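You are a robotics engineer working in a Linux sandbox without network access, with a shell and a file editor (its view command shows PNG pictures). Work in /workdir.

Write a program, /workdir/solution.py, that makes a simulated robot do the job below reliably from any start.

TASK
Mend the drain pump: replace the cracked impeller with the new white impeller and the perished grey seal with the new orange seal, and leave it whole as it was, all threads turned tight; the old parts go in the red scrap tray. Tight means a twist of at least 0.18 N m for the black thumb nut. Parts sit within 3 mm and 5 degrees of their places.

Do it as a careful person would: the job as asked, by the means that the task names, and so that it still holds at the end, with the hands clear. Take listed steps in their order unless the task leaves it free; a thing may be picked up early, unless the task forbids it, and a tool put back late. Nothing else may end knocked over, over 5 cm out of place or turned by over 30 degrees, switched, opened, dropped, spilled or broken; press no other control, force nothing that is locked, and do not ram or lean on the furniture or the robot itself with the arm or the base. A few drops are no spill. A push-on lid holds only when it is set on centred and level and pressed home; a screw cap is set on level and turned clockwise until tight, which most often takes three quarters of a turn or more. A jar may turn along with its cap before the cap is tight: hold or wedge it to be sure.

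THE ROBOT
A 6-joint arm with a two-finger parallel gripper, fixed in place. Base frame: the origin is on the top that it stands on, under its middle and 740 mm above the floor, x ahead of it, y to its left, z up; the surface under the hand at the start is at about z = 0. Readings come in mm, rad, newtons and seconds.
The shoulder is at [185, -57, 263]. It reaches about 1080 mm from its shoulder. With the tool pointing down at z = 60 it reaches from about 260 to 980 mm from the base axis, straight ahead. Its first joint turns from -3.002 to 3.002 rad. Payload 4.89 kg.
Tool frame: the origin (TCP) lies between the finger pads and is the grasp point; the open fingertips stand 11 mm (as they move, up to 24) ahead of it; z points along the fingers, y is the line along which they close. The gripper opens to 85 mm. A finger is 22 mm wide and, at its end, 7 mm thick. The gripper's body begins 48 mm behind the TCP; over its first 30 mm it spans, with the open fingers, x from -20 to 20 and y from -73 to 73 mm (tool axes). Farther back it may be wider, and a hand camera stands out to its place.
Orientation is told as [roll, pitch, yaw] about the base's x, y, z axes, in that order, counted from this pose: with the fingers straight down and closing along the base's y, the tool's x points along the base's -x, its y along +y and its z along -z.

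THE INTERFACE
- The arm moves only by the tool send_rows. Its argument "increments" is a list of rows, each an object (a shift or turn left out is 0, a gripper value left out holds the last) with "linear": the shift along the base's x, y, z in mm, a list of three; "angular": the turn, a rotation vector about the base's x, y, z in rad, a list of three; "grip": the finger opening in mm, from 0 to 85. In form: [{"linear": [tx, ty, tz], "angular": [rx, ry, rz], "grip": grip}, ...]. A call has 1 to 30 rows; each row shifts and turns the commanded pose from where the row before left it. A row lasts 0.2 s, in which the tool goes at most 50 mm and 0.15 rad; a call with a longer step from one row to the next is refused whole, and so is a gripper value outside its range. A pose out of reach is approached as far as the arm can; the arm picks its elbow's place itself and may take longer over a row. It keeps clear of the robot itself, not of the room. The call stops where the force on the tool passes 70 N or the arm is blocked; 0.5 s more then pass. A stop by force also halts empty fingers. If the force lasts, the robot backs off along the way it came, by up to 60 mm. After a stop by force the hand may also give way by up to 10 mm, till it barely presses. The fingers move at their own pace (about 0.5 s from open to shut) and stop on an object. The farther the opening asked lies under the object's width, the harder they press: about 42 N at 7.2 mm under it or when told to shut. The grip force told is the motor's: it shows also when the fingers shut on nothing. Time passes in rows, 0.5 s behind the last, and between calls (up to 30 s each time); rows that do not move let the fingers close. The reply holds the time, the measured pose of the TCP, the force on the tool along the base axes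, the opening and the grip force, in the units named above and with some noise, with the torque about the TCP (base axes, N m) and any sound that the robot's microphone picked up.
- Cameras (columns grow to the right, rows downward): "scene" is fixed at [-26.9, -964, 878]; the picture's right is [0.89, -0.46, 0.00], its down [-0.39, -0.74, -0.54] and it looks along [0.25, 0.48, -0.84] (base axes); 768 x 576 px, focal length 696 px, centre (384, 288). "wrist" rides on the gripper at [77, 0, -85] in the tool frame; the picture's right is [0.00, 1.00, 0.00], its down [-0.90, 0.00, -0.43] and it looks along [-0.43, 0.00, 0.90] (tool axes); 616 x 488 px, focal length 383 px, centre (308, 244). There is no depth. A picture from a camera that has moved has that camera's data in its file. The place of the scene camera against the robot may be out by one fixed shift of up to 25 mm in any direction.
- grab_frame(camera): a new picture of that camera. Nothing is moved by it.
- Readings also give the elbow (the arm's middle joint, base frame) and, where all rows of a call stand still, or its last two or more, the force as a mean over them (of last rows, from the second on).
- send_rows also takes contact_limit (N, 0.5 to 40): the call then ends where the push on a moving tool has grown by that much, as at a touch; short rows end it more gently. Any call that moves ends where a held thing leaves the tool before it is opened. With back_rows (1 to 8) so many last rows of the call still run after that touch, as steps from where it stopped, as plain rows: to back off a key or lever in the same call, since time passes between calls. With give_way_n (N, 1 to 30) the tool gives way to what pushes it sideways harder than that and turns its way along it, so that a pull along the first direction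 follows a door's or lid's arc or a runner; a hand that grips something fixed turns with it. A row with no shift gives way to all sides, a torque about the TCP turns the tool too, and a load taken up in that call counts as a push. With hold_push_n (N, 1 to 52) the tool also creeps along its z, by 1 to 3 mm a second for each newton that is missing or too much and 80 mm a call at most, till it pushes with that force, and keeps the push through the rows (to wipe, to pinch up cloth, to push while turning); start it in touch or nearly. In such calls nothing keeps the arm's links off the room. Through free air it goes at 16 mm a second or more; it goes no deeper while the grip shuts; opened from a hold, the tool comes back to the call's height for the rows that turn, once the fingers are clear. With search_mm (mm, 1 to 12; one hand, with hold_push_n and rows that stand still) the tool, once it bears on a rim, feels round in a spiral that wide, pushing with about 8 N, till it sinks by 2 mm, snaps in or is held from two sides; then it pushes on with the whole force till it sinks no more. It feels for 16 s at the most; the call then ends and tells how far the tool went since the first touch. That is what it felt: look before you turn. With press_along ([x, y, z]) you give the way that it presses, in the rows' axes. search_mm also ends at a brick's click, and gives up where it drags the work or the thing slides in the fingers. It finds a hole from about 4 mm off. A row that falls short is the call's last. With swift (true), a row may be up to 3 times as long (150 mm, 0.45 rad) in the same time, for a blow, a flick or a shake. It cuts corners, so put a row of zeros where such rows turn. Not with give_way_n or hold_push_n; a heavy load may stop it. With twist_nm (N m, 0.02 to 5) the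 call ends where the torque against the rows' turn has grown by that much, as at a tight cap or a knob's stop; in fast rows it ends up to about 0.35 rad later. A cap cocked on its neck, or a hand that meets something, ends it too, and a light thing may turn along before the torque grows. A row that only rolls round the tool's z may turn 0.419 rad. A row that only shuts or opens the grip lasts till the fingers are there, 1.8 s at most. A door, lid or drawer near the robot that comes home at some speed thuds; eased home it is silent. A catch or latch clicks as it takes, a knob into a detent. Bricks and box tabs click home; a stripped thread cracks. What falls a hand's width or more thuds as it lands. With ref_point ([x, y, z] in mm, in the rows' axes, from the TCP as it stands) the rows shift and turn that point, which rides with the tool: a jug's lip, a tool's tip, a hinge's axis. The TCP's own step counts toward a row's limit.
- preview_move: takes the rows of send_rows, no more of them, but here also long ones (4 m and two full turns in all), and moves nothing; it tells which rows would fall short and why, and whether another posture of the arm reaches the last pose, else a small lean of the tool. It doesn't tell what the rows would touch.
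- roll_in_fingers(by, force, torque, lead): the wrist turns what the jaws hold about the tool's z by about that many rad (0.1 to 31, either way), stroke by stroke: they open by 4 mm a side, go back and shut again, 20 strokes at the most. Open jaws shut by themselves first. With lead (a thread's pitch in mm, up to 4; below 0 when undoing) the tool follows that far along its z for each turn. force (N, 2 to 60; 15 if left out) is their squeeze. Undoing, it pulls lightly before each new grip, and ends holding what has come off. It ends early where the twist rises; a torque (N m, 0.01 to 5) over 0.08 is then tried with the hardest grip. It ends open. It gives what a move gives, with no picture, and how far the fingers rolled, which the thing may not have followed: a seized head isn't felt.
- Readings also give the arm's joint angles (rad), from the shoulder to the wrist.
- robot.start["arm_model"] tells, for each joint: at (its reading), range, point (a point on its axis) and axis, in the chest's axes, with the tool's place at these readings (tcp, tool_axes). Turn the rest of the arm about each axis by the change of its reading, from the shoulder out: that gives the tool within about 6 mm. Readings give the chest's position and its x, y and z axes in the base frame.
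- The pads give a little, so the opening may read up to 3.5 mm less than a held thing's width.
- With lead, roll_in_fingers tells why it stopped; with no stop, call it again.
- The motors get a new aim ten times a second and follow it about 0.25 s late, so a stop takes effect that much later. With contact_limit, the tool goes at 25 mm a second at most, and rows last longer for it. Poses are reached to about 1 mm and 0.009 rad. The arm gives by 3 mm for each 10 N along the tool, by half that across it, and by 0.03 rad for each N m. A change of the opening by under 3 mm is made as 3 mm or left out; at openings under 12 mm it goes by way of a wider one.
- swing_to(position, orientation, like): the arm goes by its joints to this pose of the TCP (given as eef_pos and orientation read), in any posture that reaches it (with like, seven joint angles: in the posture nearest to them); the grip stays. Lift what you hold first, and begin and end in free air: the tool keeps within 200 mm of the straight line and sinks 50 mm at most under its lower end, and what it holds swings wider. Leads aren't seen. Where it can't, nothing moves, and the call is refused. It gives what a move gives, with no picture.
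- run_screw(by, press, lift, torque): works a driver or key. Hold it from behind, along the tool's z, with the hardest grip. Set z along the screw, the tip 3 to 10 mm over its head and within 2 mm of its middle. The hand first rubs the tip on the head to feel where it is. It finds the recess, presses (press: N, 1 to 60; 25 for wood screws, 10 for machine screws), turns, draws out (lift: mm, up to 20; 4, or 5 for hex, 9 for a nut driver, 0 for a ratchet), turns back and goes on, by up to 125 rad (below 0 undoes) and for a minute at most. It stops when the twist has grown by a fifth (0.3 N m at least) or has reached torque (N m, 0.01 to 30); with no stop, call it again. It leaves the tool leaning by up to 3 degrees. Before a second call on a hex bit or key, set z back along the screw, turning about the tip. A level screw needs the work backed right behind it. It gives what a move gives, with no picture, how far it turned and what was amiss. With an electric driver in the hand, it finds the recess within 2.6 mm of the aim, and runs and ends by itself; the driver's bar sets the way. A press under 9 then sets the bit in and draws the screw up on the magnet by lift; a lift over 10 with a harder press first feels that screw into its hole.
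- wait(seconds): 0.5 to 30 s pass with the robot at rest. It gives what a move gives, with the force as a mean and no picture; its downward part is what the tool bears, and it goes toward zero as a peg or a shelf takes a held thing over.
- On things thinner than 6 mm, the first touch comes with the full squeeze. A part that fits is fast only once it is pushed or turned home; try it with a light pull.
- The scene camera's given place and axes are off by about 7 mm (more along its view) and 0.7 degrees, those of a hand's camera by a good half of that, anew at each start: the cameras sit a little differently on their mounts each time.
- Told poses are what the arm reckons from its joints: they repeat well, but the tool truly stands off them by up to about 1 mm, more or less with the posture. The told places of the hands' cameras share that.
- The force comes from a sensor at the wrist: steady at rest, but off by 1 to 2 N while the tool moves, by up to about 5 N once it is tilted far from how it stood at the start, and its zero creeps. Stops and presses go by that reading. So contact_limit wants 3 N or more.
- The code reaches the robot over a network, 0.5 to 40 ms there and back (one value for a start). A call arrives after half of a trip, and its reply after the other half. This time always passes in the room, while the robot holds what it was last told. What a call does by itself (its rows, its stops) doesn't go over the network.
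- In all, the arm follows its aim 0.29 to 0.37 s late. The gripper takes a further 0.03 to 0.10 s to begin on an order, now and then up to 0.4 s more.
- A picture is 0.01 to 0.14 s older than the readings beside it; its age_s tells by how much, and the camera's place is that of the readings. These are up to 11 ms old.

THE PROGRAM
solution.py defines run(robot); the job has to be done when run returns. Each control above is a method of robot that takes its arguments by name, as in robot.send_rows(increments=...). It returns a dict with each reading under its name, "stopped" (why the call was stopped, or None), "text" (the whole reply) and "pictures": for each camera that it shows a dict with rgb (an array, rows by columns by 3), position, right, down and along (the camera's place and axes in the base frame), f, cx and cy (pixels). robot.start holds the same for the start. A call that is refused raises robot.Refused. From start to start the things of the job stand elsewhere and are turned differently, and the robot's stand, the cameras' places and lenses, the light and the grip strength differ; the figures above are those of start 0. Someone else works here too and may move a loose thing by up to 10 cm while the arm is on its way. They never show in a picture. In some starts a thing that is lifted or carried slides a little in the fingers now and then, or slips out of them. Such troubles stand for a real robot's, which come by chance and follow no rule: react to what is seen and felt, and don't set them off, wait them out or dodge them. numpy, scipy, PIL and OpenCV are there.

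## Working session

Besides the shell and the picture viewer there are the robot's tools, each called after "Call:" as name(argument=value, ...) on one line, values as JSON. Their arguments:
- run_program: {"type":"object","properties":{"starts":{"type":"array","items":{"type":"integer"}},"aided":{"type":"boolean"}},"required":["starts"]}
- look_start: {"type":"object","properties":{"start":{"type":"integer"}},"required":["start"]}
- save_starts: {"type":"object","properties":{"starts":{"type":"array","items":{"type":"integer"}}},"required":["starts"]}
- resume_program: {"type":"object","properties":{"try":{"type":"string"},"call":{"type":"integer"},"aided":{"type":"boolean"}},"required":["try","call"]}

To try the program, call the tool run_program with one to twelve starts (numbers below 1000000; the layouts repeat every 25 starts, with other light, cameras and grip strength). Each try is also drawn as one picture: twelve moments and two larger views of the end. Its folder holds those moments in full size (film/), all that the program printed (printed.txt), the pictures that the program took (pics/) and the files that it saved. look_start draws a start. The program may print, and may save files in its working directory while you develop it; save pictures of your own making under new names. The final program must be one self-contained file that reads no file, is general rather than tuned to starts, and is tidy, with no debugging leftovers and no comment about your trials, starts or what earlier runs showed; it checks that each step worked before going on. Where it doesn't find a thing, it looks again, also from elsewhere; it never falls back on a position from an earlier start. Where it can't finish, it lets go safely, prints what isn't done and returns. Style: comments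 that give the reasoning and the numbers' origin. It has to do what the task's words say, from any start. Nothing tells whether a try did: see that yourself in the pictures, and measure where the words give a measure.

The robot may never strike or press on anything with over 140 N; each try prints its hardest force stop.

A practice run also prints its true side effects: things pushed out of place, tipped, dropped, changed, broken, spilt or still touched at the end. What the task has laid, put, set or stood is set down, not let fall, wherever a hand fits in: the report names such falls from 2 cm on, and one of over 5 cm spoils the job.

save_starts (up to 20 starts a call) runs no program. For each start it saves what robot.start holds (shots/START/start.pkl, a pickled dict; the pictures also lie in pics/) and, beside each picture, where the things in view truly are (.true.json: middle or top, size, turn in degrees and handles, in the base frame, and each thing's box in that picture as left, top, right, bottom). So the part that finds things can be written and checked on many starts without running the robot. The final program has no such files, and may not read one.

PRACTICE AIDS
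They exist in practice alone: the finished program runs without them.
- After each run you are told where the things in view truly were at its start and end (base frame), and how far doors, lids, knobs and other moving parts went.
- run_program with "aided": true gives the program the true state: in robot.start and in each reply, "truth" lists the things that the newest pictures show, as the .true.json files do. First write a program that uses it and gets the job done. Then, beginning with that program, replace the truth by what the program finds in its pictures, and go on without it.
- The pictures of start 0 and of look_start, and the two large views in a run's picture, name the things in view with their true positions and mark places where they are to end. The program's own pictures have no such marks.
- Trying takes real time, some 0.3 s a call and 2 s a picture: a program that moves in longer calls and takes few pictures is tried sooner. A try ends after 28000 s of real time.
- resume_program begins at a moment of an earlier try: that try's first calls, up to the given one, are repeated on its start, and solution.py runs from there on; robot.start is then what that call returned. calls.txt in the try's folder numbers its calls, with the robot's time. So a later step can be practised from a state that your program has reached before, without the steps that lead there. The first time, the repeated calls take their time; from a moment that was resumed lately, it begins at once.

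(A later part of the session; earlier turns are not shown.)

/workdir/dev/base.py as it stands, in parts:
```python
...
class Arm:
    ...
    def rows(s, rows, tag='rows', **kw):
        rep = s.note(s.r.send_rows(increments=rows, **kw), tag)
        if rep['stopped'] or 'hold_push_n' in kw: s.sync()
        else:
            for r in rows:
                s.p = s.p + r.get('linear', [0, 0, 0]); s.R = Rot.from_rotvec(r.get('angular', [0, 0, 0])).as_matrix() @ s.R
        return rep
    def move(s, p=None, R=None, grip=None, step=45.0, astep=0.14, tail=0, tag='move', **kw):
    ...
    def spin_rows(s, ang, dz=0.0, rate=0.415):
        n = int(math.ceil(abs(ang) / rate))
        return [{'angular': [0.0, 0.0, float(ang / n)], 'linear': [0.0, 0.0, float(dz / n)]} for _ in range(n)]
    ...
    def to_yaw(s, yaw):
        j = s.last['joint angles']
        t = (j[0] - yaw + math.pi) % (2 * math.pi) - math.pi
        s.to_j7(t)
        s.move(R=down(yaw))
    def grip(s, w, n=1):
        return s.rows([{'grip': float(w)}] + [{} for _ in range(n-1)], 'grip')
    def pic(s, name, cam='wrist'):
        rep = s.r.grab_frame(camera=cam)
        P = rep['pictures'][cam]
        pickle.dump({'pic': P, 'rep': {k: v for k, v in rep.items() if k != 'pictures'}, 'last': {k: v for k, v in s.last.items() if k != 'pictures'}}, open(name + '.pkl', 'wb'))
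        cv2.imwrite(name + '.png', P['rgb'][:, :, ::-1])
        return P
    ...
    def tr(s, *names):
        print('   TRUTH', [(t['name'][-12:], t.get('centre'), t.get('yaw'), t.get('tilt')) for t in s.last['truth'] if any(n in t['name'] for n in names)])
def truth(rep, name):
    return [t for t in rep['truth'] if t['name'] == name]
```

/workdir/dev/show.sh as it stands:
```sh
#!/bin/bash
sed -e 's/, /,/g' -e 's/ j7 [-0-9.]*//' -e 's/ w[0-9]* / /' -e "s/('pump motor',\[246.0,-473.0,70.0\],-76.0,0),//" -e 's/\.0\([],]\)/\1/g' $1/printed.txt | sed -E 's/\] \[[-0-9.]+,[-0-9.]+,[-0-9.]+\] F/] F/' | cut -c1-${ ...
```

```bash
cd /workdir; R=$(ls -d runs/* | tail -1); dev/show.sh $R | grep -vE "^(fine|back|spin)" | sed -e "s/('ck thumb nut',\[250,-241,18\],-17,0)//; s/ck thumb nut/n/g; s/stopped in row/STOP/" | cut -c1-210
```

```text
move t=354.5 [330,-661.4,200.2] F [-0.3,0.2,-0.4] T [-0.02,-0.06,0] g 45.5 0.1  
move t=355.8 [329.9,-661.3,130.4] F [-0.5,-0.5,-0.1] T [0.06,-0.08,0.03] g 45.5 0.0  
move t=356.7 [330,-661.8,86.8] F [-0.3,-0.2,-0.5] T [0.03,-0.05,0.02] g 45.5 0.0  
grip t=360.2 [329.7,-661.4,86.7] F [0.04,-0.12,0.05] T [0.02,-0.03,0.01] g 30.7 41.4  
move t=361.7 [330,-660.2,235.5] F [-0.2,-0.3,-0.8] T [0.03,-0.04,-0.03] g 30.7 41.5  
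move t=364.5 [246.9,-472.7,234.6] F [-0.5,-0.3,-1.2] T [0.03,-0.08,-0.01] g 30.7 41.2    [('pump chamber',[234,-477,192],-76,1)]
move t=365.4 [246.9,-473,200.3] F [-0.1,-0.3,-0.9] T [0.04,-0.02,0.03] g 30.7 41.3  
move t=368.2 [245.9,-472,177.9] F [0.3,-0.1,-0.9] T [0,0.03,0.01] g 30.7 41.7  
move t=373.7 [246.2,-473,152.9] F [-0.2,-0.3,0.4] T [0.02,-0.06,0] g 30.7 41.8 STOP 20: the force on the tool changed by as much as was asked; t   [(' orange seal',[246,-474,81],-45,0),('pump chamber',[233,-476
move t=375.0 [246.2,-473.3,152.8] F [-0.66,-0.02,4.8] T [0.19,-0.08,0.02] g 30.7 41.3    [(' orange seal',[246,-474,81],-45,0),('pump chamber',[233,-477,110],-76,0)]
move t=376.3 [245.9,-473.3,152.5] F [-1.04,0.97,9.56] T [0.32,-0.03,0.03] g 30.7 41.7    [(' orange seal',[246,-474,81],-45,0),('pump chamber',[233,-477,110],-76,0)]
move t=377.6 [245.9,-473.2,152.5] F [-2.26,0.52,12.79] T [0.28,-0.06,0.03] g 30.7 41.8    [(' orange seal',[246,-474,81],-45,0),('pump chamber',[233,-477,110],-76,0)]
grip t=379.1 [245.9,-473.2,152.4] F [-0.48,-0.06,0.42] T [-0.02,-0.06,0.01] g 44.8 0.1  
move t=380.2 [245.9,-472.2,200.1] F [-0.2,0.2,-0.7] T [-0.03,-0.06,0] g 44.8 0.1    [(' orange seal',[246,-474,81],-45,0),('pump chamber',[233,-477,110],-76,0)]
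move t=381.7 [249.9,-299.9,199.6] F [-0.2,-0.4,-0.2] T [0.07,-0.04,0.02] g 40.0 0.0  
move t=383.2 [249.8,-299.5,80] F [-0.2,-0.2,0.4] T [0.02,-0.03,0.02] g 40.0 0.1  
move t=384.1 [250,-300,38.4] F [-0.3,0.1,0.2] T [-0.01,-0.05,0.01] g 40.0 0.0  
grip t=387.4 [251,-300.2,38.4] F [-0.28,0.26,0.25] T [-0.02,-0.05,0.02] g 26.6 20.1  
move t=388.9 [250.6,-300.4,184.9] F [-0.2,-0.1,-1] T [0.02,-0.04,0] g 26.6 20.2  
move t=390.1 [232.5,-420.6,184.7] F [-0.4,0,-0.8] T [-0.03,-0.05,0] g 26.6 20.0  
move t=392.4 [233,-419.9,166.2] F [-0.1,0.2,0.1] T [-0.05,-0.04,0.04] g 26.6 20.2  
move t=397.7 [233.1,-420.1,152.5] F [-0.3,0.5,0.4] T [-0.01,-0.05,0.02] g 26.6 20.2 STOP 15: the force on the tool changed by as much as was asked; t   [('n',[233,-420,132],44,0),]
rows t=399.0 [233.1,-420.1,152.5] F [-0.19,0.38,0.31] T [0,-0.04,0.02] g 26.6 19.7    [('n',[233,-420,132],44,0),]
turn t=403.7 [232.9,-420.1,151.4] F [-0.5,0.71,3.32] T [0.02,-0.06,0.04] g 26.6 20.3    [('n',[233,-420,131],78,0),]
pull t=405.0 [232.9,-420.1,151.5] F [-0.43,-0.47,-2.27] T [0.03,-0.1,-0.01] g 26.6 20.8    [('n',[233,-420,131],78,0),]
unpull t=405.9 [232.9,-420.1,151.4] F [-0.6,1.2,3] T [0.01,-0.1,-0.01] g 26.6 20.1  
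move t=410.6 [233.2,-420.1,151.1] F [-0.3,-0.2,-0.3] T [0,-0.05,0] g 34.0 0.1  
grip t=412.1 [233,-420.1,151.2] F [-0.42,0.16,0.06] T [-0.02,-0.05,0] g 26.6 19.9  
turn t=419.2 [233.1,-420.2,150.4] F [-0.16,1.17,2.63] T [-0.01,0.03,0.06] g 26.6 19.6    [('n',[233,-420,130],111,0),]
grip t=424.5 [233,-420.3,150.1] F [-0.53,-0.14,-0.02] T [0.04,-0.05,0.01] g 26.6 20.5  
turn t=429.6 [233.1,-420.3,149] F [-0.58,0.77,2.3] T [0.04,0,0.03] g 26.6 20.8    [('n',[233,-420,129],145,0),]
grip t=434.9 [232.7,-420.7,148.3] F [-0.22,-0.47,0.05] T [0.05,-0.06,0] g 26.6 20.4  
turn t=440.8 [233.3,-420.7,147.3] F [1.41,-0.22,2.15] T [0.02,-0.11,0.02] g 26.6 20.3    [('n',[233,-420,128],178,0),]
move t=445.6 [232.5,-420.3,146.9] F [0.1,0.1,-0.4] T [0,-0.01,0] g 34.0 0.0  
grip t=447.1 [233.1,-420.4,147.1] F [0.8,0.15,-0.04] T [-0.02,0.08,-0.02] g 26.3 20.2  
turn t=452.2 [233,-420.2,145.9] F [-0.42,0.56,3.13] T [0,-0.07,0.05] g 26.3 19.3    [('n',[233,-420,127],-147,0),]
move t=456.9 [232.7,-420.2,145.1] F [-0.2,0,-0.5] T [-0.02,-0.05,0.01] g 33.7 0.0  
grip t=458.4 [232.7,-420.2,145.1] F [-0.3,0.08,-0.35] T [-0.1,-0.05,0.03] g 25.9 20.6  
turn t=463.5 [233,-420.2,144.2] F [-0.57,1.24,2.93] T [0.02,-0.1,0.04] g 25.9 19.7    [('n',[233,-420,127],-113,0),]
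move t=468.3 [233.3,-420.3,144.3] F [-0.4,-0.2,-0.3] T [0.02,-0.05,0.02] g 34.4 0.0  
grip t=469.8 [233,-420.3,144.4] F [-0.84,0.09,0.02] T [0,-0.05,0] g 26.3 19.9  
turn t=475.2 [233.2,-420.4,143.5] F [-0.22,0.23,-0.04] T [-0.03,0.02,0.03] g 26.3 20.2    [('n',[233,-420,126],-80,0),]
move t=480.0 [233.2,-420.3,142.8] F [0.3,0.2,-0.1] T [-0.03,0.02,0.03] g 34.4 0.0  
grip t=481.5 [233,-420.3,142.9] F [0.01,0.02,0.21] T [-0.01,-0.02,0] g 26.3 20.1  
turn t=482.9 [232.9,-420.1,142.3] F [1.4,-0.6,0.4] T [0.11,0.13,-0.05] g 25.9 20.2 STOP 5: the torque grew by the amount asked; the commanded pose i   [('n',[233,-420,125],-155,0),]
   twist [-0.04,-0.02,-0.01]
rows t=487.0 [232.9,-420.1,142.3] F [0.05,-0.15,-0.36] T [-0.02,-0.03,-0.01] g 34.4 0.0  
   twist [0.02,0.03,0.02]
grip t=493.0 [233,-420.1,142.9] F [0.15,-0.16,0.28] T [-0.02,-0.06,0] g 26.6 41.9  
   twist [0.03,0.01,0.03]
tight t=497.3 [233,-420.1,142.9] F [-0.4,0.3,0] T [-0.07,-0.06,0.08] g 26.6 41.8    [('n',[233,-420,125],-154,0),]
tight t=498.6 [233,-420.1,142.9] F [-0.3,0,-0.2] T [-0.01,-0.04,0.08] g 26.6 41.9    [('n',[233,-420,125],-157,0),]
tight t=499.9 [233,-420.1,142.9] F [-0.2,-0.2,-0.3] T [0.07,-0.04,0.11] g 26.6 41.8    [('n',[233,-420,125],-160,0),]
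tight t=501.1 [233,-420.1,142.9] F [-0.4,-0.4,0] T [0.06,-0.07,0.1] g 26.6 41.2    [('n',[233,-420,125],-163,0),]
tight t=502.4 [233,-420.1,142.8] F [-0.2,-0.2,0.1] T [0.02,-0.04,0.12] g 26.6 41.8    [('n',[233,-420,125],-165,0),]
tight t=503.7 [233,-420.1,142.8] F [0.2,-0.2,0.1] T [0.02,0,0.09] g 26.6 41.9    [('n',[233,-420,125],-168,0),]
tight t=505.0 [233,-420.1,142.8] F [-0.2,-0.1,-0.2] T [0.02,-0.04,0.09] g 26.6 41.3    [('n',[233,-420,125],-171,0),]
tight t=506.3 [233,-420.1,142.8] F [-0.1,-0.3,-0.3] T [0.04,-0.02,0.1] g 26.6 42.0    [('n',[233,-420,125],-174,0),]
tight t=507.6 [233,-420.1,142.8] F [-0.3,0.3,0.1] T [-0.05,-0.06,0.11] g 26.6 41.2    [('n',[233,-420,125],-177,0),]
tight t=508.8 [233,-420,142.8] F [-0.1,0.1,0.2] T [-0.04,-0.01,0.12] g 26.6 41.4    [('n',[233,-420,125],-180,0),]
tight t=510.1 [233,-420,142.8] F [-0.3,0.3,0.4] T [-0.05,-0.05,0.13] g 26.6 42.0    [('n',[233,-420,125],178,0),]
tight t=511.4 [233,-420,142.8] F [-0.3,-0.2,0.2] T [0.01,-0.06,0.12] g 26.6 41.6    [('n',[233,-420,125],175,0),]
tight t=512.7 [233,-420,142.8] F [-0.1,0,0.3] T [-0.03,-0.01,0.14] g 26.6 42.0    [('n',[233,-420,125],172,0),]
tight t=514.0 [233,-420,142.8] F [-0.3,0.5,-0.3] T [-0.08,-0.04,0.15] g 26.6 41.5    [('n',[233,-420,125],169,0),]
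tight t=515.3 [233,-420,142.8] F [0.1,0.7,0.2] T [-0.1,0.02,0.13] g 26.6 42.0    [('n',[233,-420,125],166,0),]
tight t=516.5 [233,-420,142.8] F [0.5,0,-0.3] T [0,0.06,0.15] g 26.6 41.8    [('n',[233,-420,125],163,0),]
grip t=517.6 [233,-420,142.8] F [0.42,-0.24,-0.45] T [0.03,0,0.04] g 40.3 0.1  
move t=518.7 [233.1,-419.7,200.3] F [-0.1,0.2,-0.7] T [-0.03,-0.03,0] g 40.3 0.0  
move t=521.7 [232.6,-420.7,200.2] F [0.2,-0.1,-0.1] T [0.01,0.02,-0.01] g 40.3 0.1  
move t=523.4 [250,-240,200.3] F [-0.1,0,-0.5] T [0,-0.03,-0.01] g 40.3 0.1  
move t=524.9 [249.7,-239.9,80.6] F [-0.3,-0.2,0.1] T [0.04,-0.08,0.02] g 40.3 0.2  
move t=525.8 [249.7,-239.5,39.2] F [0.2,0.3,0.3] T [-0.07,0.02,0.02] g 40.3 0.2  
grip t=529.0 [250,-240.6,38.8] F [0.03,0.2,0.05] T [-0.03,-0.02,0.03] g 26.6 20.4  
move t=530.5 [249.7,-239.3,185.3] F [-0.1,-0.2,-0.5] T [0,-0.04,0.01] g 26.6 20.8  
move t=532.6 [259.2,-524.1,185.5] F [-0.2,0.4,-0.2] T [-0.07,-0.04,0.03] g 26.6 20.6  
move t=534.8 [259.2,-524.7,166.4] F [-0.1,0.4,0] T [-0.08,-0.03,0.01] g 26.6 19.8  
move t=540.2 [258.8,-524.9,152.4] F [-0.1,-0.7,0.7] T [-0.01,-0.04,-0.01] g 26.6 20.2 STOP 15: the force on the tool changed by as much as was asked; t   [('n',[233,-420,125],163,0),('n',[259,-525,132],44,0)]
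rows t=541.5 [258.8,-524.9,152.4] F [-0.16,-0.25,0.4] T [-0.03,-0.05,0] g 26.6 20.0    [('n',[233,-420,125],163,0),('n',[259,-525,132],44,0)]
turn t=547.0 [258.7,-525.3,151.5] F [-0.04,0.44,3.02] T [0.01,-0.01,0.05] g 26.6 20.1    [('n',[233,-420,125],163,0),('n',[259,-525,131],77,0)]
pull t=548.3 [258.7,-525.3,151.5] F [-0.09,-0.74,-2.19] T [0,-0.11,0] g 26.6 20.1    [('n',[233,-420,125],163,0),('n',[259,-525,131],77,0)]
unpull t=549.1 [258.7,-525.3,151.5] F [-0.4,0.2,0.1] T [0.04,-0.14,0.03] g 26.6 19.7  
grip t=554.5 [258.6,-525.3,150.9] F [0,-0.03,0.43] T [-0.01,-0.02,-0.01] g 26.6 20.2  
turn t=559.6 [258.8,-525,150.3] F [0.1,-0.2,0.2] T [0.01,-0.02,-0.01] g 26.6 20.1 STOP 13: the torque grew by the amount asked; the commanded pose    [('n',[233,-420,125],163,0),('n',[259,-525,130],179,0)]
   twist [0,-0.01,-0.01]
rows t=563.7 [258.8,-524.9,150.2] F [0.07,0.06,0.05] T [0.02,-0.01,0.01] g 34.0 0.1  
   twist [0.03,0.02,0.02]
grip t=569.5 [258.8,-525,150.2] F [-0.25,0.28,0.58] T [-0.03,0.02,0.04] g 26.6 41.8  
   twist [0.03,0.05,0.05]
tight t=579.2 [258.7,-525,150.1] F [-0.1,0.4,0.2] T [-0.08,-0.04,0.08] g 26.6 41.8  
   twist [0.04,0.04,0.04]  [('n',[233,-420,125],163,0),('n',[259,-525,130],111,0)]
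grip t=583.3 [258.7,-525,150] F [0.05,0.38,0.07] T [-0.04,-0.04,0] g 40.3 0.1  
move t=584.4 [259,-524.6,200.4] F [-0.1,0.3,-0.9] T [-0.04,-0.04,0.02] g 40.3 0.0  
move t=587.3 [259.1,-524.5,200.4] F [0,-0.2,-0.5] T [0.03,-0.01,0.02] g 40.3 0.1  
```

```bash
cd /workdir; ls; ls dev runs; cat dev/base.py; cat dev/e8.py; cat dev/show.sh
```

```text
dev
pics
runs
shots
solution.py
start0
dev:
base.py
e1.py
e2.py
e3.py
e4.py
e5.py
e6.py
e7.py
e8.py
mont.py
show.sh

runs:
002_start1
004_start0
005_start0
006_start0
007_start0
008_start0
009_start0
010_start0
011_start0
import math, pickle, json, time
import numpy as np, cv2
from scipy.spatial.transform import Rotation as Rot

R0 = np.diag([-1.0, 1.0, -1.0])
T0 = time.time()
def rpy2R(o):
    return Rot.from_euler('xyz', o).as_matrix() @ R0
def down(yaw, tilt=0.0):
    return Rot.from_euler('z', yaw).as_matrix() @ Rot.from_euler('y', tilt).as_matrix() @ R0

class Arm:
    def __init__(s, robot):
        s.r = robot; s.last = robot.start; s.n = 0
        if 'eef_pos' not in s.last: s.last = robot.wait(seconds=0.5)
        s.sync()
    def note(s, rep, tag=''):
        s.last = rep
        print('%s t=%.1f w%.0f' % (tag, rep['clock'], time.time() - T0), rep['eef_pos'], rep['orientation'], 'F', rep.get('mean force', rep['contact_force']), 'T', rep['torque'], 'g', rep['grip_width'], rep['grip_force'], 'j7', rep['joint angles'][6], (rep['stopped'] or '')[:75],
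              {k: v for k, v in rep.items() if not k.startswith('stopped') and k not in ('stopped', 'text', 'clock', 'eef_pos', 'orientation', 'contact_force', 'mean force', 'torque', 'grip_width', 'grip_force', 'joint angles', 'elbow', 'chest position', 'chest axes', 'truth', 'pictures', "joints allow a turn about the tool's z of")} or '')
        return rep
    def sync(s):
        s.p = np.array(s.last['eef_pos'], float); s.R = rpy2R(s.last['orientation'])
    def rows(s, rows, tag='rows', **kw):
        rep = s.note(s.r.send_rows(increments=rows, **kw), tag)
        if rep['stopped'] or 'hold_push_n' in kw: s.sync()
        else:
            for r in rows:
                s.p = s.p + r.get('linear', [0, 0, 0]); s.R = Rot.from_rotvec(r.get('angular', [0, 0, 0])).as_matrix() @ s.R
        return rep
    def move(s, p=None, R=None, grip=None, step=45.0, astep=0.14, tail=0, tag='move', **kw):
        p = s.p if p is None else np.array(p, float)
        R = s.R if R is None else R
        d = p - s.p; w = Rot.from_matrix(R @ s.R.T).as_rotvec()
        n = max(1, int(math.ceil(max(np.linalg.norm(d) / step, np.linalg.norm(w) / astep))))
        rows = [{'linear': list(map(float, d / n)), 'angular': list(map(float, w / n))} for _ in range(n)]
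        if grip is not None: rows[0]['grip'] = float(grip)
        rows += [{} for _ in range(tail)]
        while rows:
            rep = s.rows(rows[:30], tag, **kw); rows = rows[30:]
            if rep['stopped']: return rep
        return rep
    def spin_rows(s, ang, dz=0.0, rate=0.415):
        n = int(math.ceil(abs(ang) / rate))
        return [{'angular': [0.0, 0.0, float(ang / n)], 'linear': [0.0, 0.0, float(dz / n)]} for _ in range(n)]
    def to_j7(s, j):
        return s.rows(s.spin_rows(s.last['joint angles'][6] - j), 'spin')
    def to_yaw(s, yaw):
        j = s.last['joint angles']
        t = (j[0] - yaw + math.pi) % (2 * math.pi) - math.pi
        s.to_j7(t)
        s.move(R=down(yaw))
    def grip(s, w, n=1):
        return s.rows([{'grip': float(w)}] + [{} for _ in range(n-1)], 'grip')
    def pic(s, name, cam='wrist'):
        rep = s.r.grab_frame(camera=cam)
        P = rep['pictures'][cam]
        pickle.dump({'pic': P, 'rep': {k: v for k, v in rep.items() if k != 'pictures'}, 'last': {k: v for k, v in s.last.items() if k != 'pictures'}}, open(name + '.pkl', 'wb'))
        cv2.imwrite(name + '.png', P['rgb'][:, :, ::-1])
        return P
    def look(s, target, yaw, tilt, dist, name):
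        R = down(yaw, tilt)
        cam = np.array(target, float) - R @ np.array([-0.4314, 0, 0.9021]) * dist
        p = cam - R @ np.array([77, 0, -85.0])
        s.move(p, R, tail=1)
        return s.pic(name)
    def tr(s, *names):
        print('   TRUTH', [(t['name'][-12:], t.get('centre'), t.get('yaw'), t.get('tilt')) for t in s.last['truth'] if any(n in t['name'] for n in names)])
def truth(rep, name):
    return [t for t in rep['truth'] if t['name'] == name]
def fine(a, p, n=2):
    a.move(p)
    for _ in range(n):
        e = np.array(p, float) - a.last['eef_pos']
        if np.abs(e).max() < 0.3: break
        a.rows([{'linear': list(map(float, e * 0.8))}], 'fine')
    a.sync()
def T(a, name):
    return truth(a.last, name)[0]
def tq(a, n=3):
    v = [a.r.wait(seconds=0.5)['torque'][2] for _ in range(n)]
    print('   twist', v)
    return np.mean(v)
def run(robot):
    a = Arm(robot)
    C = np.array([245.9, -472.6])
    a.move([329.5, -661, 200], down(0.246), grip=45); a.move([329.5, -661, 130], tail=1); a.pic('c0')
    fine(a, [329.5, -661, 86.7]); a.grip(0)
    a.move([329.5, -661, 235]); a.move([*C, 235], down(0.255), tail=1); a.pic('c1'); a.tr('chamber')
    fine(a, [*C, 200]); a.pic('c2'); a.tr('chamber')
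    fine(a, [*C, 178]); a.pic('c3'); a.tr('chamber')
    a.move([*C, 148], contact_limit=5, step=1.5); a.tr('chamber', 'orange')
    for k in range(5):
        a.move(a.p + [0, 0, -2], tail=2); a.tr('chamber', 'orange')
        if a.last['mean force'][2] > 12: break
    a.grip(45); a.move([*C, 200]); a.pic('c4'); a.tr('chamber', 'orange')
    for n, (src, st) in enumerate([((250.5, -300.2), (232.9, -420.3)), ((249.9, -240.4), (258.8, -524.9))]):
        a.move([*src, 200], down(0.25), grip=40); a.move([*src, 80], tail=1); a.pic('n%d0' % n)
        fine(a, [*src, 38.5]); a.grip(24, 2)
        a.move([*src, 185]); a.move([*st, 185]); a.to_j7(-2.85); a.pic('n%d1' % n); a.tr('nut')
        fine(a, [*st, 166]); a.pic('n%d2' % n); a.tr('nut')
        a.move([*st, 145], contact_limit=3, step=1.0); a.tr('nut')
        a.rows([{'linear': [0, 0, -0.5]}, {}, {}]); a.tr('nut')
        for k in range(9):
            if k: a.grip(24, 2)
            rep = a.rows(a.spin_rows(-5.7, -0.907) + [{}, {}], 'turn', twist_nm=0.1); a.tr('nut', 'motor')
            if rep['stopped']: break
            if k == 0:
                a.rows([{'linear': [0, 0, 2]}, {}, {}], 'pull'); a.tr('nut'); a.rows([{'linear': [0, 0, -2]}], 'unpull')
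            a.rows([{'grip': 34}] + a.spin_rows(5.7), 'back')
            zt = [t for t in a.last['truth'] if 'nut' in t['name'] and np.hypot(*(np.array(t['centre'][:2]) - st)) < 10][0]['centre'][2]
            if abs(a.last['eef_pos'][2] - zt - 20.5) > 1.2: a.move([*st, zt + 20.5])
        tq(a)
        a.rows([{'grip': 34}]); a.to_j7(0.0); tq(a); a.grip(0, 2); tq(a)
        for k in range(16 if n == 0 else 0):
            a.rows(a.spin_rows(-0.05, 0, 0.025) + [{}], 'tight'); a.tr('nut', 'motor')
            if 'heard' in a.last: break
        if n == 1:
            rep = a.rows(a.spin_rows(-1.2, -0.1, 0.04), 'tight', twist_nm=0.3); tq(a); a.tr('nut', 'motor')
        a.grip(40); a.move([*st, 200]); a.to_yaw(0.25)
#!/bin/bash
sed -e 's/, /,/g' -e 's/ j7 [-0-9.]*//' -e 's/ w[0-9]* / /' -e "s/('pump motor',\[246.0,-473.0,70.0\],-76.0,0),//" -e 's/\.0\([],]\)/\1/g' $1/printed.txt | sed -E 's/\] \[[-0-9.]+,[-0-9.]+,[-0-9.]+\] F/] F/' | cut -c1-${2:-190} | awk '/^   TRUTH/{printf "  %s", substr($0,10); next} {printf "\n%s", $0}'
```

```bash
cd /workdir; ls runs/011_start0; tail -n 60 runs/011_start0/calls.txt; bash dev/show.sh runs/011_start0 200 | tail -n 70
```

```text
c0.pkl
c0.png
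c1.pkl
c1.png
c2.pkl
c2.png
c3.pkl
c3.png
c4.pkl
c4.png
calls.txt
film
film.png
n00.pkl
n00.png
n01.pkl
n01.png
n02.pkl
n02.png
n10.pkl
n10.png
n11.pkl
n11.png
n12.pkl
n12.png
pics
printed.txt
solution.py
307 501.1 s send_rows
308 502.4 s send_rows
309 503.7 s send_rows
310 505.0 s send_rows
311 506.3 s send_rows
312 507.6 s send_rows
313 508.8 s send_rows
314 510.1 s send_rows
315 511.4 s send_rows
316 512.7 s send_rows
317 514.0 s send_rows
318 515.3 s send_rows
319 516.5 s send_rows
320 517.6 s send_rows
321 518.7 s send_rows
322 520.8 s send_rows
323 521.7 s send_rows
324 523.4 s send_rows
325 524.9 s send_rows
326 524.9 s grab_frame
327 525.8 s send_rows
328 526.7 s send_rows
329 527.5 s send_rows
330 529.0 s send_rows
331 530.5 s send_rows
332 532.6 s send_rows
333 533.9 s send_rows
334 533.9 s grab_frame
335 534.8 s send_rows
336 535.7 s send_rows
337 536.6 s send_rows
338 536.6 s grab_frame
339 540.2 s send_rows
340 541.5 s send_rows
341 547.0 s send_rows
342 548.3 s send_rows
343 549.1 s send_rows
344 553.0 s send_rows
345 554.5 s send_rows
346 559.6 s send_rows
347 560.6 s wait
348 561.6 s wait
349 562.6 s wait
350 563.7 s send_rows
351 565.2 s send_rows
352 566.2 s wait
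353 567.2 s wait
354 568.2 s wait
355 569.5 s send_rows
356 570.5 s wait
357 571.5 s wait
358 572.5 s wait
359 579.2 s send_rows
360 580.2 s wait
361 581.2 s wait
362 582.2 s wait
363 583.3 s send_rows
364 584.4 s send_rows
365 586.4 s send_rows
366 587.3 s send_rows
back t=456.0 [232.7,-420.2,145.1] F [-0.2,0.1,-0.6] T [-0.02,-0.05,0.01] g 33.7 0.0  
move t=456.9 [232.7,-420.2,145.1] F [-0.2,0,-0.5] T [-0.02,-0.05,0.01] g 33.7 0.0  
grip t=458.4 [232.7,-420.2,145.1] F [-0.3,0.08,-0.35] T [-0.1,-0.05,0.03] g 25.9 20.6  
turn t=463.5 [233,-420.2,144.2] F [-0.57,1.24,2.93] T [0.02,-0.1,0.04] g 25.9 19.7    [('ck thumb nut',[233,-420,127],-113,0),('ck thumb nut',[250,-241,18],-17,0)]
back t=467.4 [233.2,-420.3,143.5] F [-0.2,0.1,-0.1] T [-0.01,-0.03,0] g 34.4 0.1  
move t=468.3 [233.3,-420.3,144.3] F [-0.4,-0.2,-0.3] T [0.02,-0.05,0.02] g 34.4 0.0  
grip t=469.8 [233,-420.3,144.4] F [-0.84,0.09,0.02] T [0,-0.05,0] g 26.3 19.9  
turn t=475.2 [233.2,-420.4,143.5] F [-0.22,0.23,-0.04] T [-0.03,0.02,0.03] g 26.3 20.2    [('ck thumb nut',[233,-420,126],-80,0),('ck thumb nut',[250,-241,18],-17,0)]
back t=479.1 [233.2,-420.3,142.8] F [0.2,-0.2,0] T [0.02,0.01,0.02] g 34.4 0.1  
move t=480.0 [233.2,-420.3,142.8] F [0.3,0.2,-0.1] T [-0.03,0.02,0.03] g 34.4 0.0  
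grip t=481.5 [233,-420.3,142.9] F [0.01,0.02,0.21] T [-0.01,-0.02,0] g 26.3 20.1  
turn t=482.9 [232.9,-420.1,142.3] F [1.4,-0.6,0.4] T [0.11,0.13,-0.05] g 25.9 20.2 stopped in row 5: the torque grew by the amount asked; the commanded pose i   [('ck thumb nut',[233,-420,125],-155,0),('ck thumb nut',[250,-241,18],-17,0)]
   twist [-0.04,-0.02,-0.01]
rows t=487.0 [232.9,-420.1,142.3] F [0.05,-0.15,-0.36] T [-0.02,-0.03,-0.01] g 34.4 0.0  
spin t=488.7 [232.9,-420.1,142.8] F [0,0.1,0.1] T [-0.02,-0.02,0.03] g 34.4 0.0  
   twist [0.02,0.03,0.02]
grip t=493.0 [233,-420.1,142.9] F [0.15,-0.16,0.28] T [-0.02,-0.06,0] g 26.6 41.9  
   twist [0.03,0.01,0.03]
tight t=497.3 [233,-420.1,142.9] F [-0.4,0.3,0] T [-0.07,-0.06,0.08] g 26.6 41.8    [('ck thumb nut',[233,-420,125],-154,0),('ck thumb nut',[250,-241,18],-17,0)]
tight t=498.6 [233,-420.1,142.9] F [-0.3,0,-0.2] T [-0.01,-0.04,0.08] g 26.6 41.9    [('ck thumb nut',[233,-420,125],-157,0),('ck thumb nut',[250,-241,18],-17,0)]
tight t=499.9 [233,-420.1,142.9] F [-0.2,-0.2,-0.3] T [0.07,-0.04,0.11] g 26.6 41.8    [('ck thumb nut',[233,-420,125],-160,0),('ck thumb nut',[250,-241,18],-17,0)]
tight t=501.1 [233,-420.1,142.9] F [-0.4,-0.4,0] T [0.06,-0.07,0.1] g 26.6 41.2    [('ck thumb nut',[233,-420,125],-163,0),('ck thumb nut',[250,-241,18],-17,0)]
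tight t=502.4 [233,-420.1,142.8] F [-0.2,-0.2,0.1] T [0.02,-0.04,0.12] g 26.6 41.8    [('ck thumb nut',[233,-420,125],-165,0),('ck thumb nut',[250,-241,18],-17,0)]
tight t=503.7 [233,-420.1,142.8] F [0.2,-0.2,0.1] T [0.02,0,0.09] g 26.6 41.9    [('ck thumb nut',[233,-420,125],-168,0),('ck thumb nut',[250,-241,18],-17,0)]
tight t=505.0 [233,-420.1,142.8] F [-0.2,-0.1,-0.2] T [0.02,-0.04,0.09] g 26.6 41.3    [('ck thumb nut',[233,-420,125],-171,0),('ck thumb nut',[250,-241,18],-17,0)]
tight t=506.3 [233,-420.1,142.8] F [-0.1,-0.3,-0.3] T [0.04,-0.02,0.1] g 26.6 42.0    [('ck thumb nut',[233,-420,125],-174,0),('ck thumb nut',[250,-241,18],-17,0)]
tight t=507.6 [233,-420.1,142.8] F [-0.3,0.3,0.1] T [-0.05,-0.06,0.11] g 26.6 41.2    [('ck thumb nut',[233,-420,125],-177,0),('ck thumb nut',[250,-241,18],-17,0)]
tight t=508.8 [233,-420,142.8] F [-0.1,0.1,0.2] T [-0.04,-0.01,0.12] g 26.6 41.4    [('ck thumb nut',[233,-420,125],-180,0),('ck thumb nut',[250,-241,18],-17,0)]
tight t=510.1 [233,-420,142.8] F [-0.3,0.3,0.4] T [-0.05,-0.05,0.13] g 26.6 42.0    [('ck thumb nut',[233,-420,125],178,0),('ck thumb nut',[250,-241,18],-17,0)]
tight t=511.4 [233,-420,142.8] F [-0.3,-0.2,0.2] T [0.01,-0.06,0.12] g 26.6 41.6    [('ck thumb nut',[233,-420,125],175,0),('ck thumb nut',[250,-241,18],-17,0)]
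tight t=512.7 [233,-420,142.8] F [-0.1,0,0.3] T [-0.03,-0.01,0.14] g 26.6 42.0    [('ck thumb nut',[233,-420,125],172,0),('ck thumb nut',[250,-241,18],-17,0)]
tight t=514.0 [233,-420,142.8] F [-0.3,0.5,-0.3] T [-0.08,-0.04,0.15] g 26.6 41.5    [('ck thumb nut',[233,-420,125],169,0),('ck thumb nut',[250,-241,18],-17,0)]
tight t=515.3 [233,-420,142.8] F [0.1,0.7,0.2] T [-0.1,0.02,0.13] g 26.6 42.0    [('ck thumb nut',[233,-420,125],166,0),('ck thumb nut',[250,-241,18],-17,0)]
tight t=516.5 [233,-420,142.8] F [0.5,0,-0.3] T [0,0.06,0.15] g 26.6 41.8    [('ck thumb nut',[233,-420,125],163,0),('ck thumb nut',[250,-241,18],-17,0)]
grip t=517.6 [233,-420,142.8] F [0.42,-0.24,-0.45] T [0.03,0,0.04] g 40.3 0.1  
move t=518.7 [233.1,-419.7,200.3] F [-0.1,0.2,-0.7] T [-0.03,-0.03,0] g 40.3 0.0  
spin t=520.8 [232.6,-420.7,200.3] F [-0.3,0.2,-0.9] T [-0.03,-0.05,0.02] g 40.3 0.2  
move t=521.7 [232.6,-420.7,200.2] F [0.2,-0.1,-0.1] T [0.01,0.02,-0.01] g 40.3 0.1  
move t=523.4 [250,-240,200.3] F [-0.1,0,-0.5] T [0,-0.03,-0.01] g 40.3 0.1  
move t=524.9 [249.7,-239.9,80.6] F [-0.3,-0.2,0.1] T [0.04,-0.08,0.02] g 40.3 0.2  
move t=525.8 [249.7,-239.5,39.2] F [0.2,0.3,0.3] T [-0.07,0.02,0.02] g 40.3 0.2  
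fine t=526.7 [250,-240.9,38.1] F [0,0.3,0.1] T [-0.04,-0.02,0.04] g 40.3 0.0  
fine t=527.5 [250,-240.9,38.1] F [0,0.2,0] T [-0.03,-0.01,0.02] g 40.3 0.0  
grip t=529.0 [250,-240.6,38.8] F [0.03,0.2,0.05] T [-0.03,-0.02,0.03] g 26.6 20.4  
move t=530.5 [249.7,-239.3,185.3] F [-0.1,-0.2,-0.5] T [0,-0.04,0.01] g 26.6 20.8  
move t=532.6 [259.2,-524.1,185.5] F [-0.2,0.4,-0.2] T [-0.07,-0.04,0.03] g 26.6 20.6  
spin t=533.9 [259.2,-524.1,185.2] F [0.1,0.3,-0.3] T [-0.05,-0.03,0.02] g 26.6 20.1    [('ck thumb nut',[233,-420,125],163,0),('ck thumb nut',[260,-525,165],44,0)]
move t=534.8 [259.2,-524.7,166.4] F [-0.1,0.4,0] T [-0.08,-0.03,0.01] g 26.6 19.8  
fine t=535.7 [259.2,-524.6,166.4] F [-0.1,0.4,0.1] T [-0.06,-0.02,0.02] g 26.6 19.5  
fine t=536.6 [258.2,-525.4,165.9] F [0.4,0.4,-0.2] T [-0.07,0.04,0.03] g 26.6 20.2    [('ck thumb nut',[233,-420,125],163,0),('ck thumb nut',[259,-525,145],44,0)]
move t=540.2 [258.8,-524.9,152.4] F [-0.1,-0.7,0.7] T [-0.01,-0.04,-0.01] g 26.6 20.2 stopped in row 15: the force on the tool changed by as much as was asked; t   [('ck thumb nut',[233,-420,125],163,0),('ck thumb nut',[259,-525,132],44,0)]
rows t=541.5 [258.8,-524.9,152.4] F [-0.16,-0.25,0.4] T [-0.03,-0.05,0] g 26.6 20.0    [('ck thumb nut',[233,-420,125],163,0),('ck thumb nut',[259,-525,132],44,0)]
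turn t=547.0 [258.7,-525.3,151.5] F [-0.04,0.44,3.02] T [0.01,-0.01,0.05] g 26.6 20.1    [('ck thumb nut',[233,-420,125],163,0),('ck thumb nut',[259,-525,131],77,0)]
pull t=548.3 [258.7,-525.3,151.5] F [-0.09,-0.74,-2.19] T [0,-0.11,0] g 26.6 20.1    [('ck thumb nut',[233,-420,125],163,0),('ck thumb nut',[259,-525,131],77,0)]
unpull t=549.1 [258.7,-525.3,151.5] F [-0.4,0.2,0.1] T [0.04,-0.14,0.03] g 26.6 19.7  
back t=553.0 [258.8,-525.3,150.8] F [0.3,0,0.2] T [0.01,0.01,0] g 34.0 0.1  
grip t=554.5 [258.6,-525.3,150.9] F [0,-0.03,0.43] T [-0.01,-0.02,-0.01] g 26.6 20.2  
turn t=559.6 [258.8,-525,150.3] F [0.1,-0.2,0.2] T [0.01,-0.02,-0.01] g 26.6 20.1 stopped in row 13: the torque grew by the amount asked; the commanded pose    [('ck thumb nut',[233,-420,125],163,0),('ck thumb nut',[259,-525,130],179,0)]
   twist [0,-0.01,-0.01]
rows t=563.7 [258.8,-524.9,150.2] F [0.07,0.06,0.05] T [0.02,-0.01,0.01] g 34.0 0.1  
spin t=565.2 [258.7,-525,150.2] F [-0.1,0.2,-0.2] T [-0.02,-0.01,0.03] g 34.0 0.0  
   twist [0.03,0.02,0.02]
grip t=569.5 [258.8,-525,150.2] F [-0.25,0.28,0.58] T [-0.03,0.02,0.04] g 26.6 41.8  
   twist [0.03,0.05,0.05]
tight t=579.2 [258.7,-525,150.1] F [-0.1,0.4,0.2] T [-0.08,-0.04,0.08] g 26.6 41.8  
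   twist [0.04,0.04,0.04]  [('ck thumb nut',[233,-420,125],163,0),('ck thumb nut',[259,-525,130],111,0)]
grip t=583.3 [258.7,-525,150] F [0.05,0.38,0.07] T [-0.04,-0.04,0] g 40.3 0.1  
move t=584.4 [259,-524.6,200.4] F [-0.1,0.3,-0.9] T [-0.04,-0.04,0.02] g 40.3 0.0  
spin t=586.4 [259,-524.7,200.4] F [-0.6,0,-0.4] T [-0.03,-0.08,0.02] g 40.3 0.1  
move t=587.3 [259.1,-524.5,200.4] F [0,-0.2,-0.5] T [0.03,-0.01,0.02] g 40.3 0.1  
```

View /workdir/start0/pics/000_scene.png

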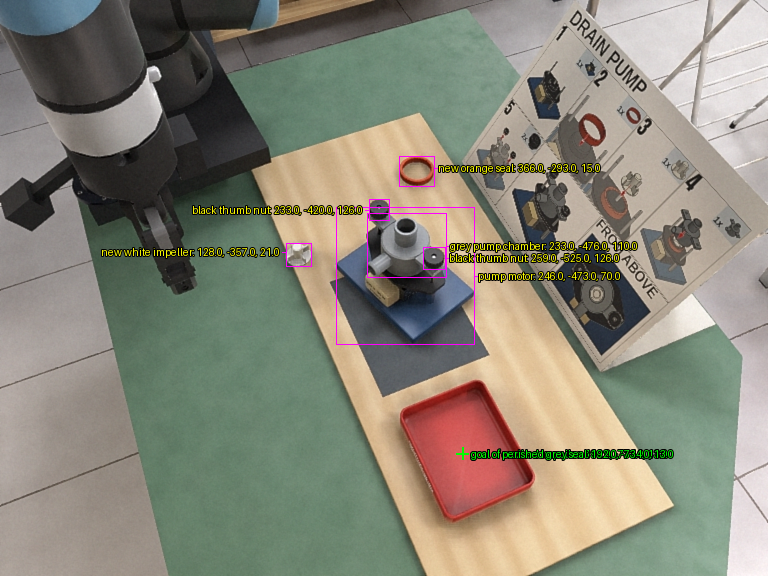

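```bash
cd /workdir; sed -n 295,320p runs/011_start0/calls.txt | head -5; cat > dev/e9.py <<'EOF'
def T(a, name):
    return truth(a.last, name)[0]
def tq(a, n=3):
    v = [a.r.wait(seconds=0.5)['torque'][2] for _ in range(n)]
    print('   twist', v)
    return np.mean(v)
def run(robot):
    a = Arm(robot)
    print(a.last['text'][:1500])
    for k in range(16):
        a.rows(a.spin_rows(-0.15, 0, 0.075) + [{}, {}], 'tight'); a.tr('nut', 'motor', 'chamber')
        if 'heard' in a.last: break
        if a.last['torque'][2] > 0.7: break
    tq(a)
    a.grip(40); tq(a)
    st = (258.8, -524.9)
    a.move([232.9, -420.1, 200]); a.to_yaw(0.25); a.pic('n1')
EOF
cat dev/base.py dev/e9.py > solution.py
```

```text
295 487.0 s send_rows
296 488.7 s send_rows
297 489.7 s wait
298 490.7 s wait
299 491.7 s wait
```

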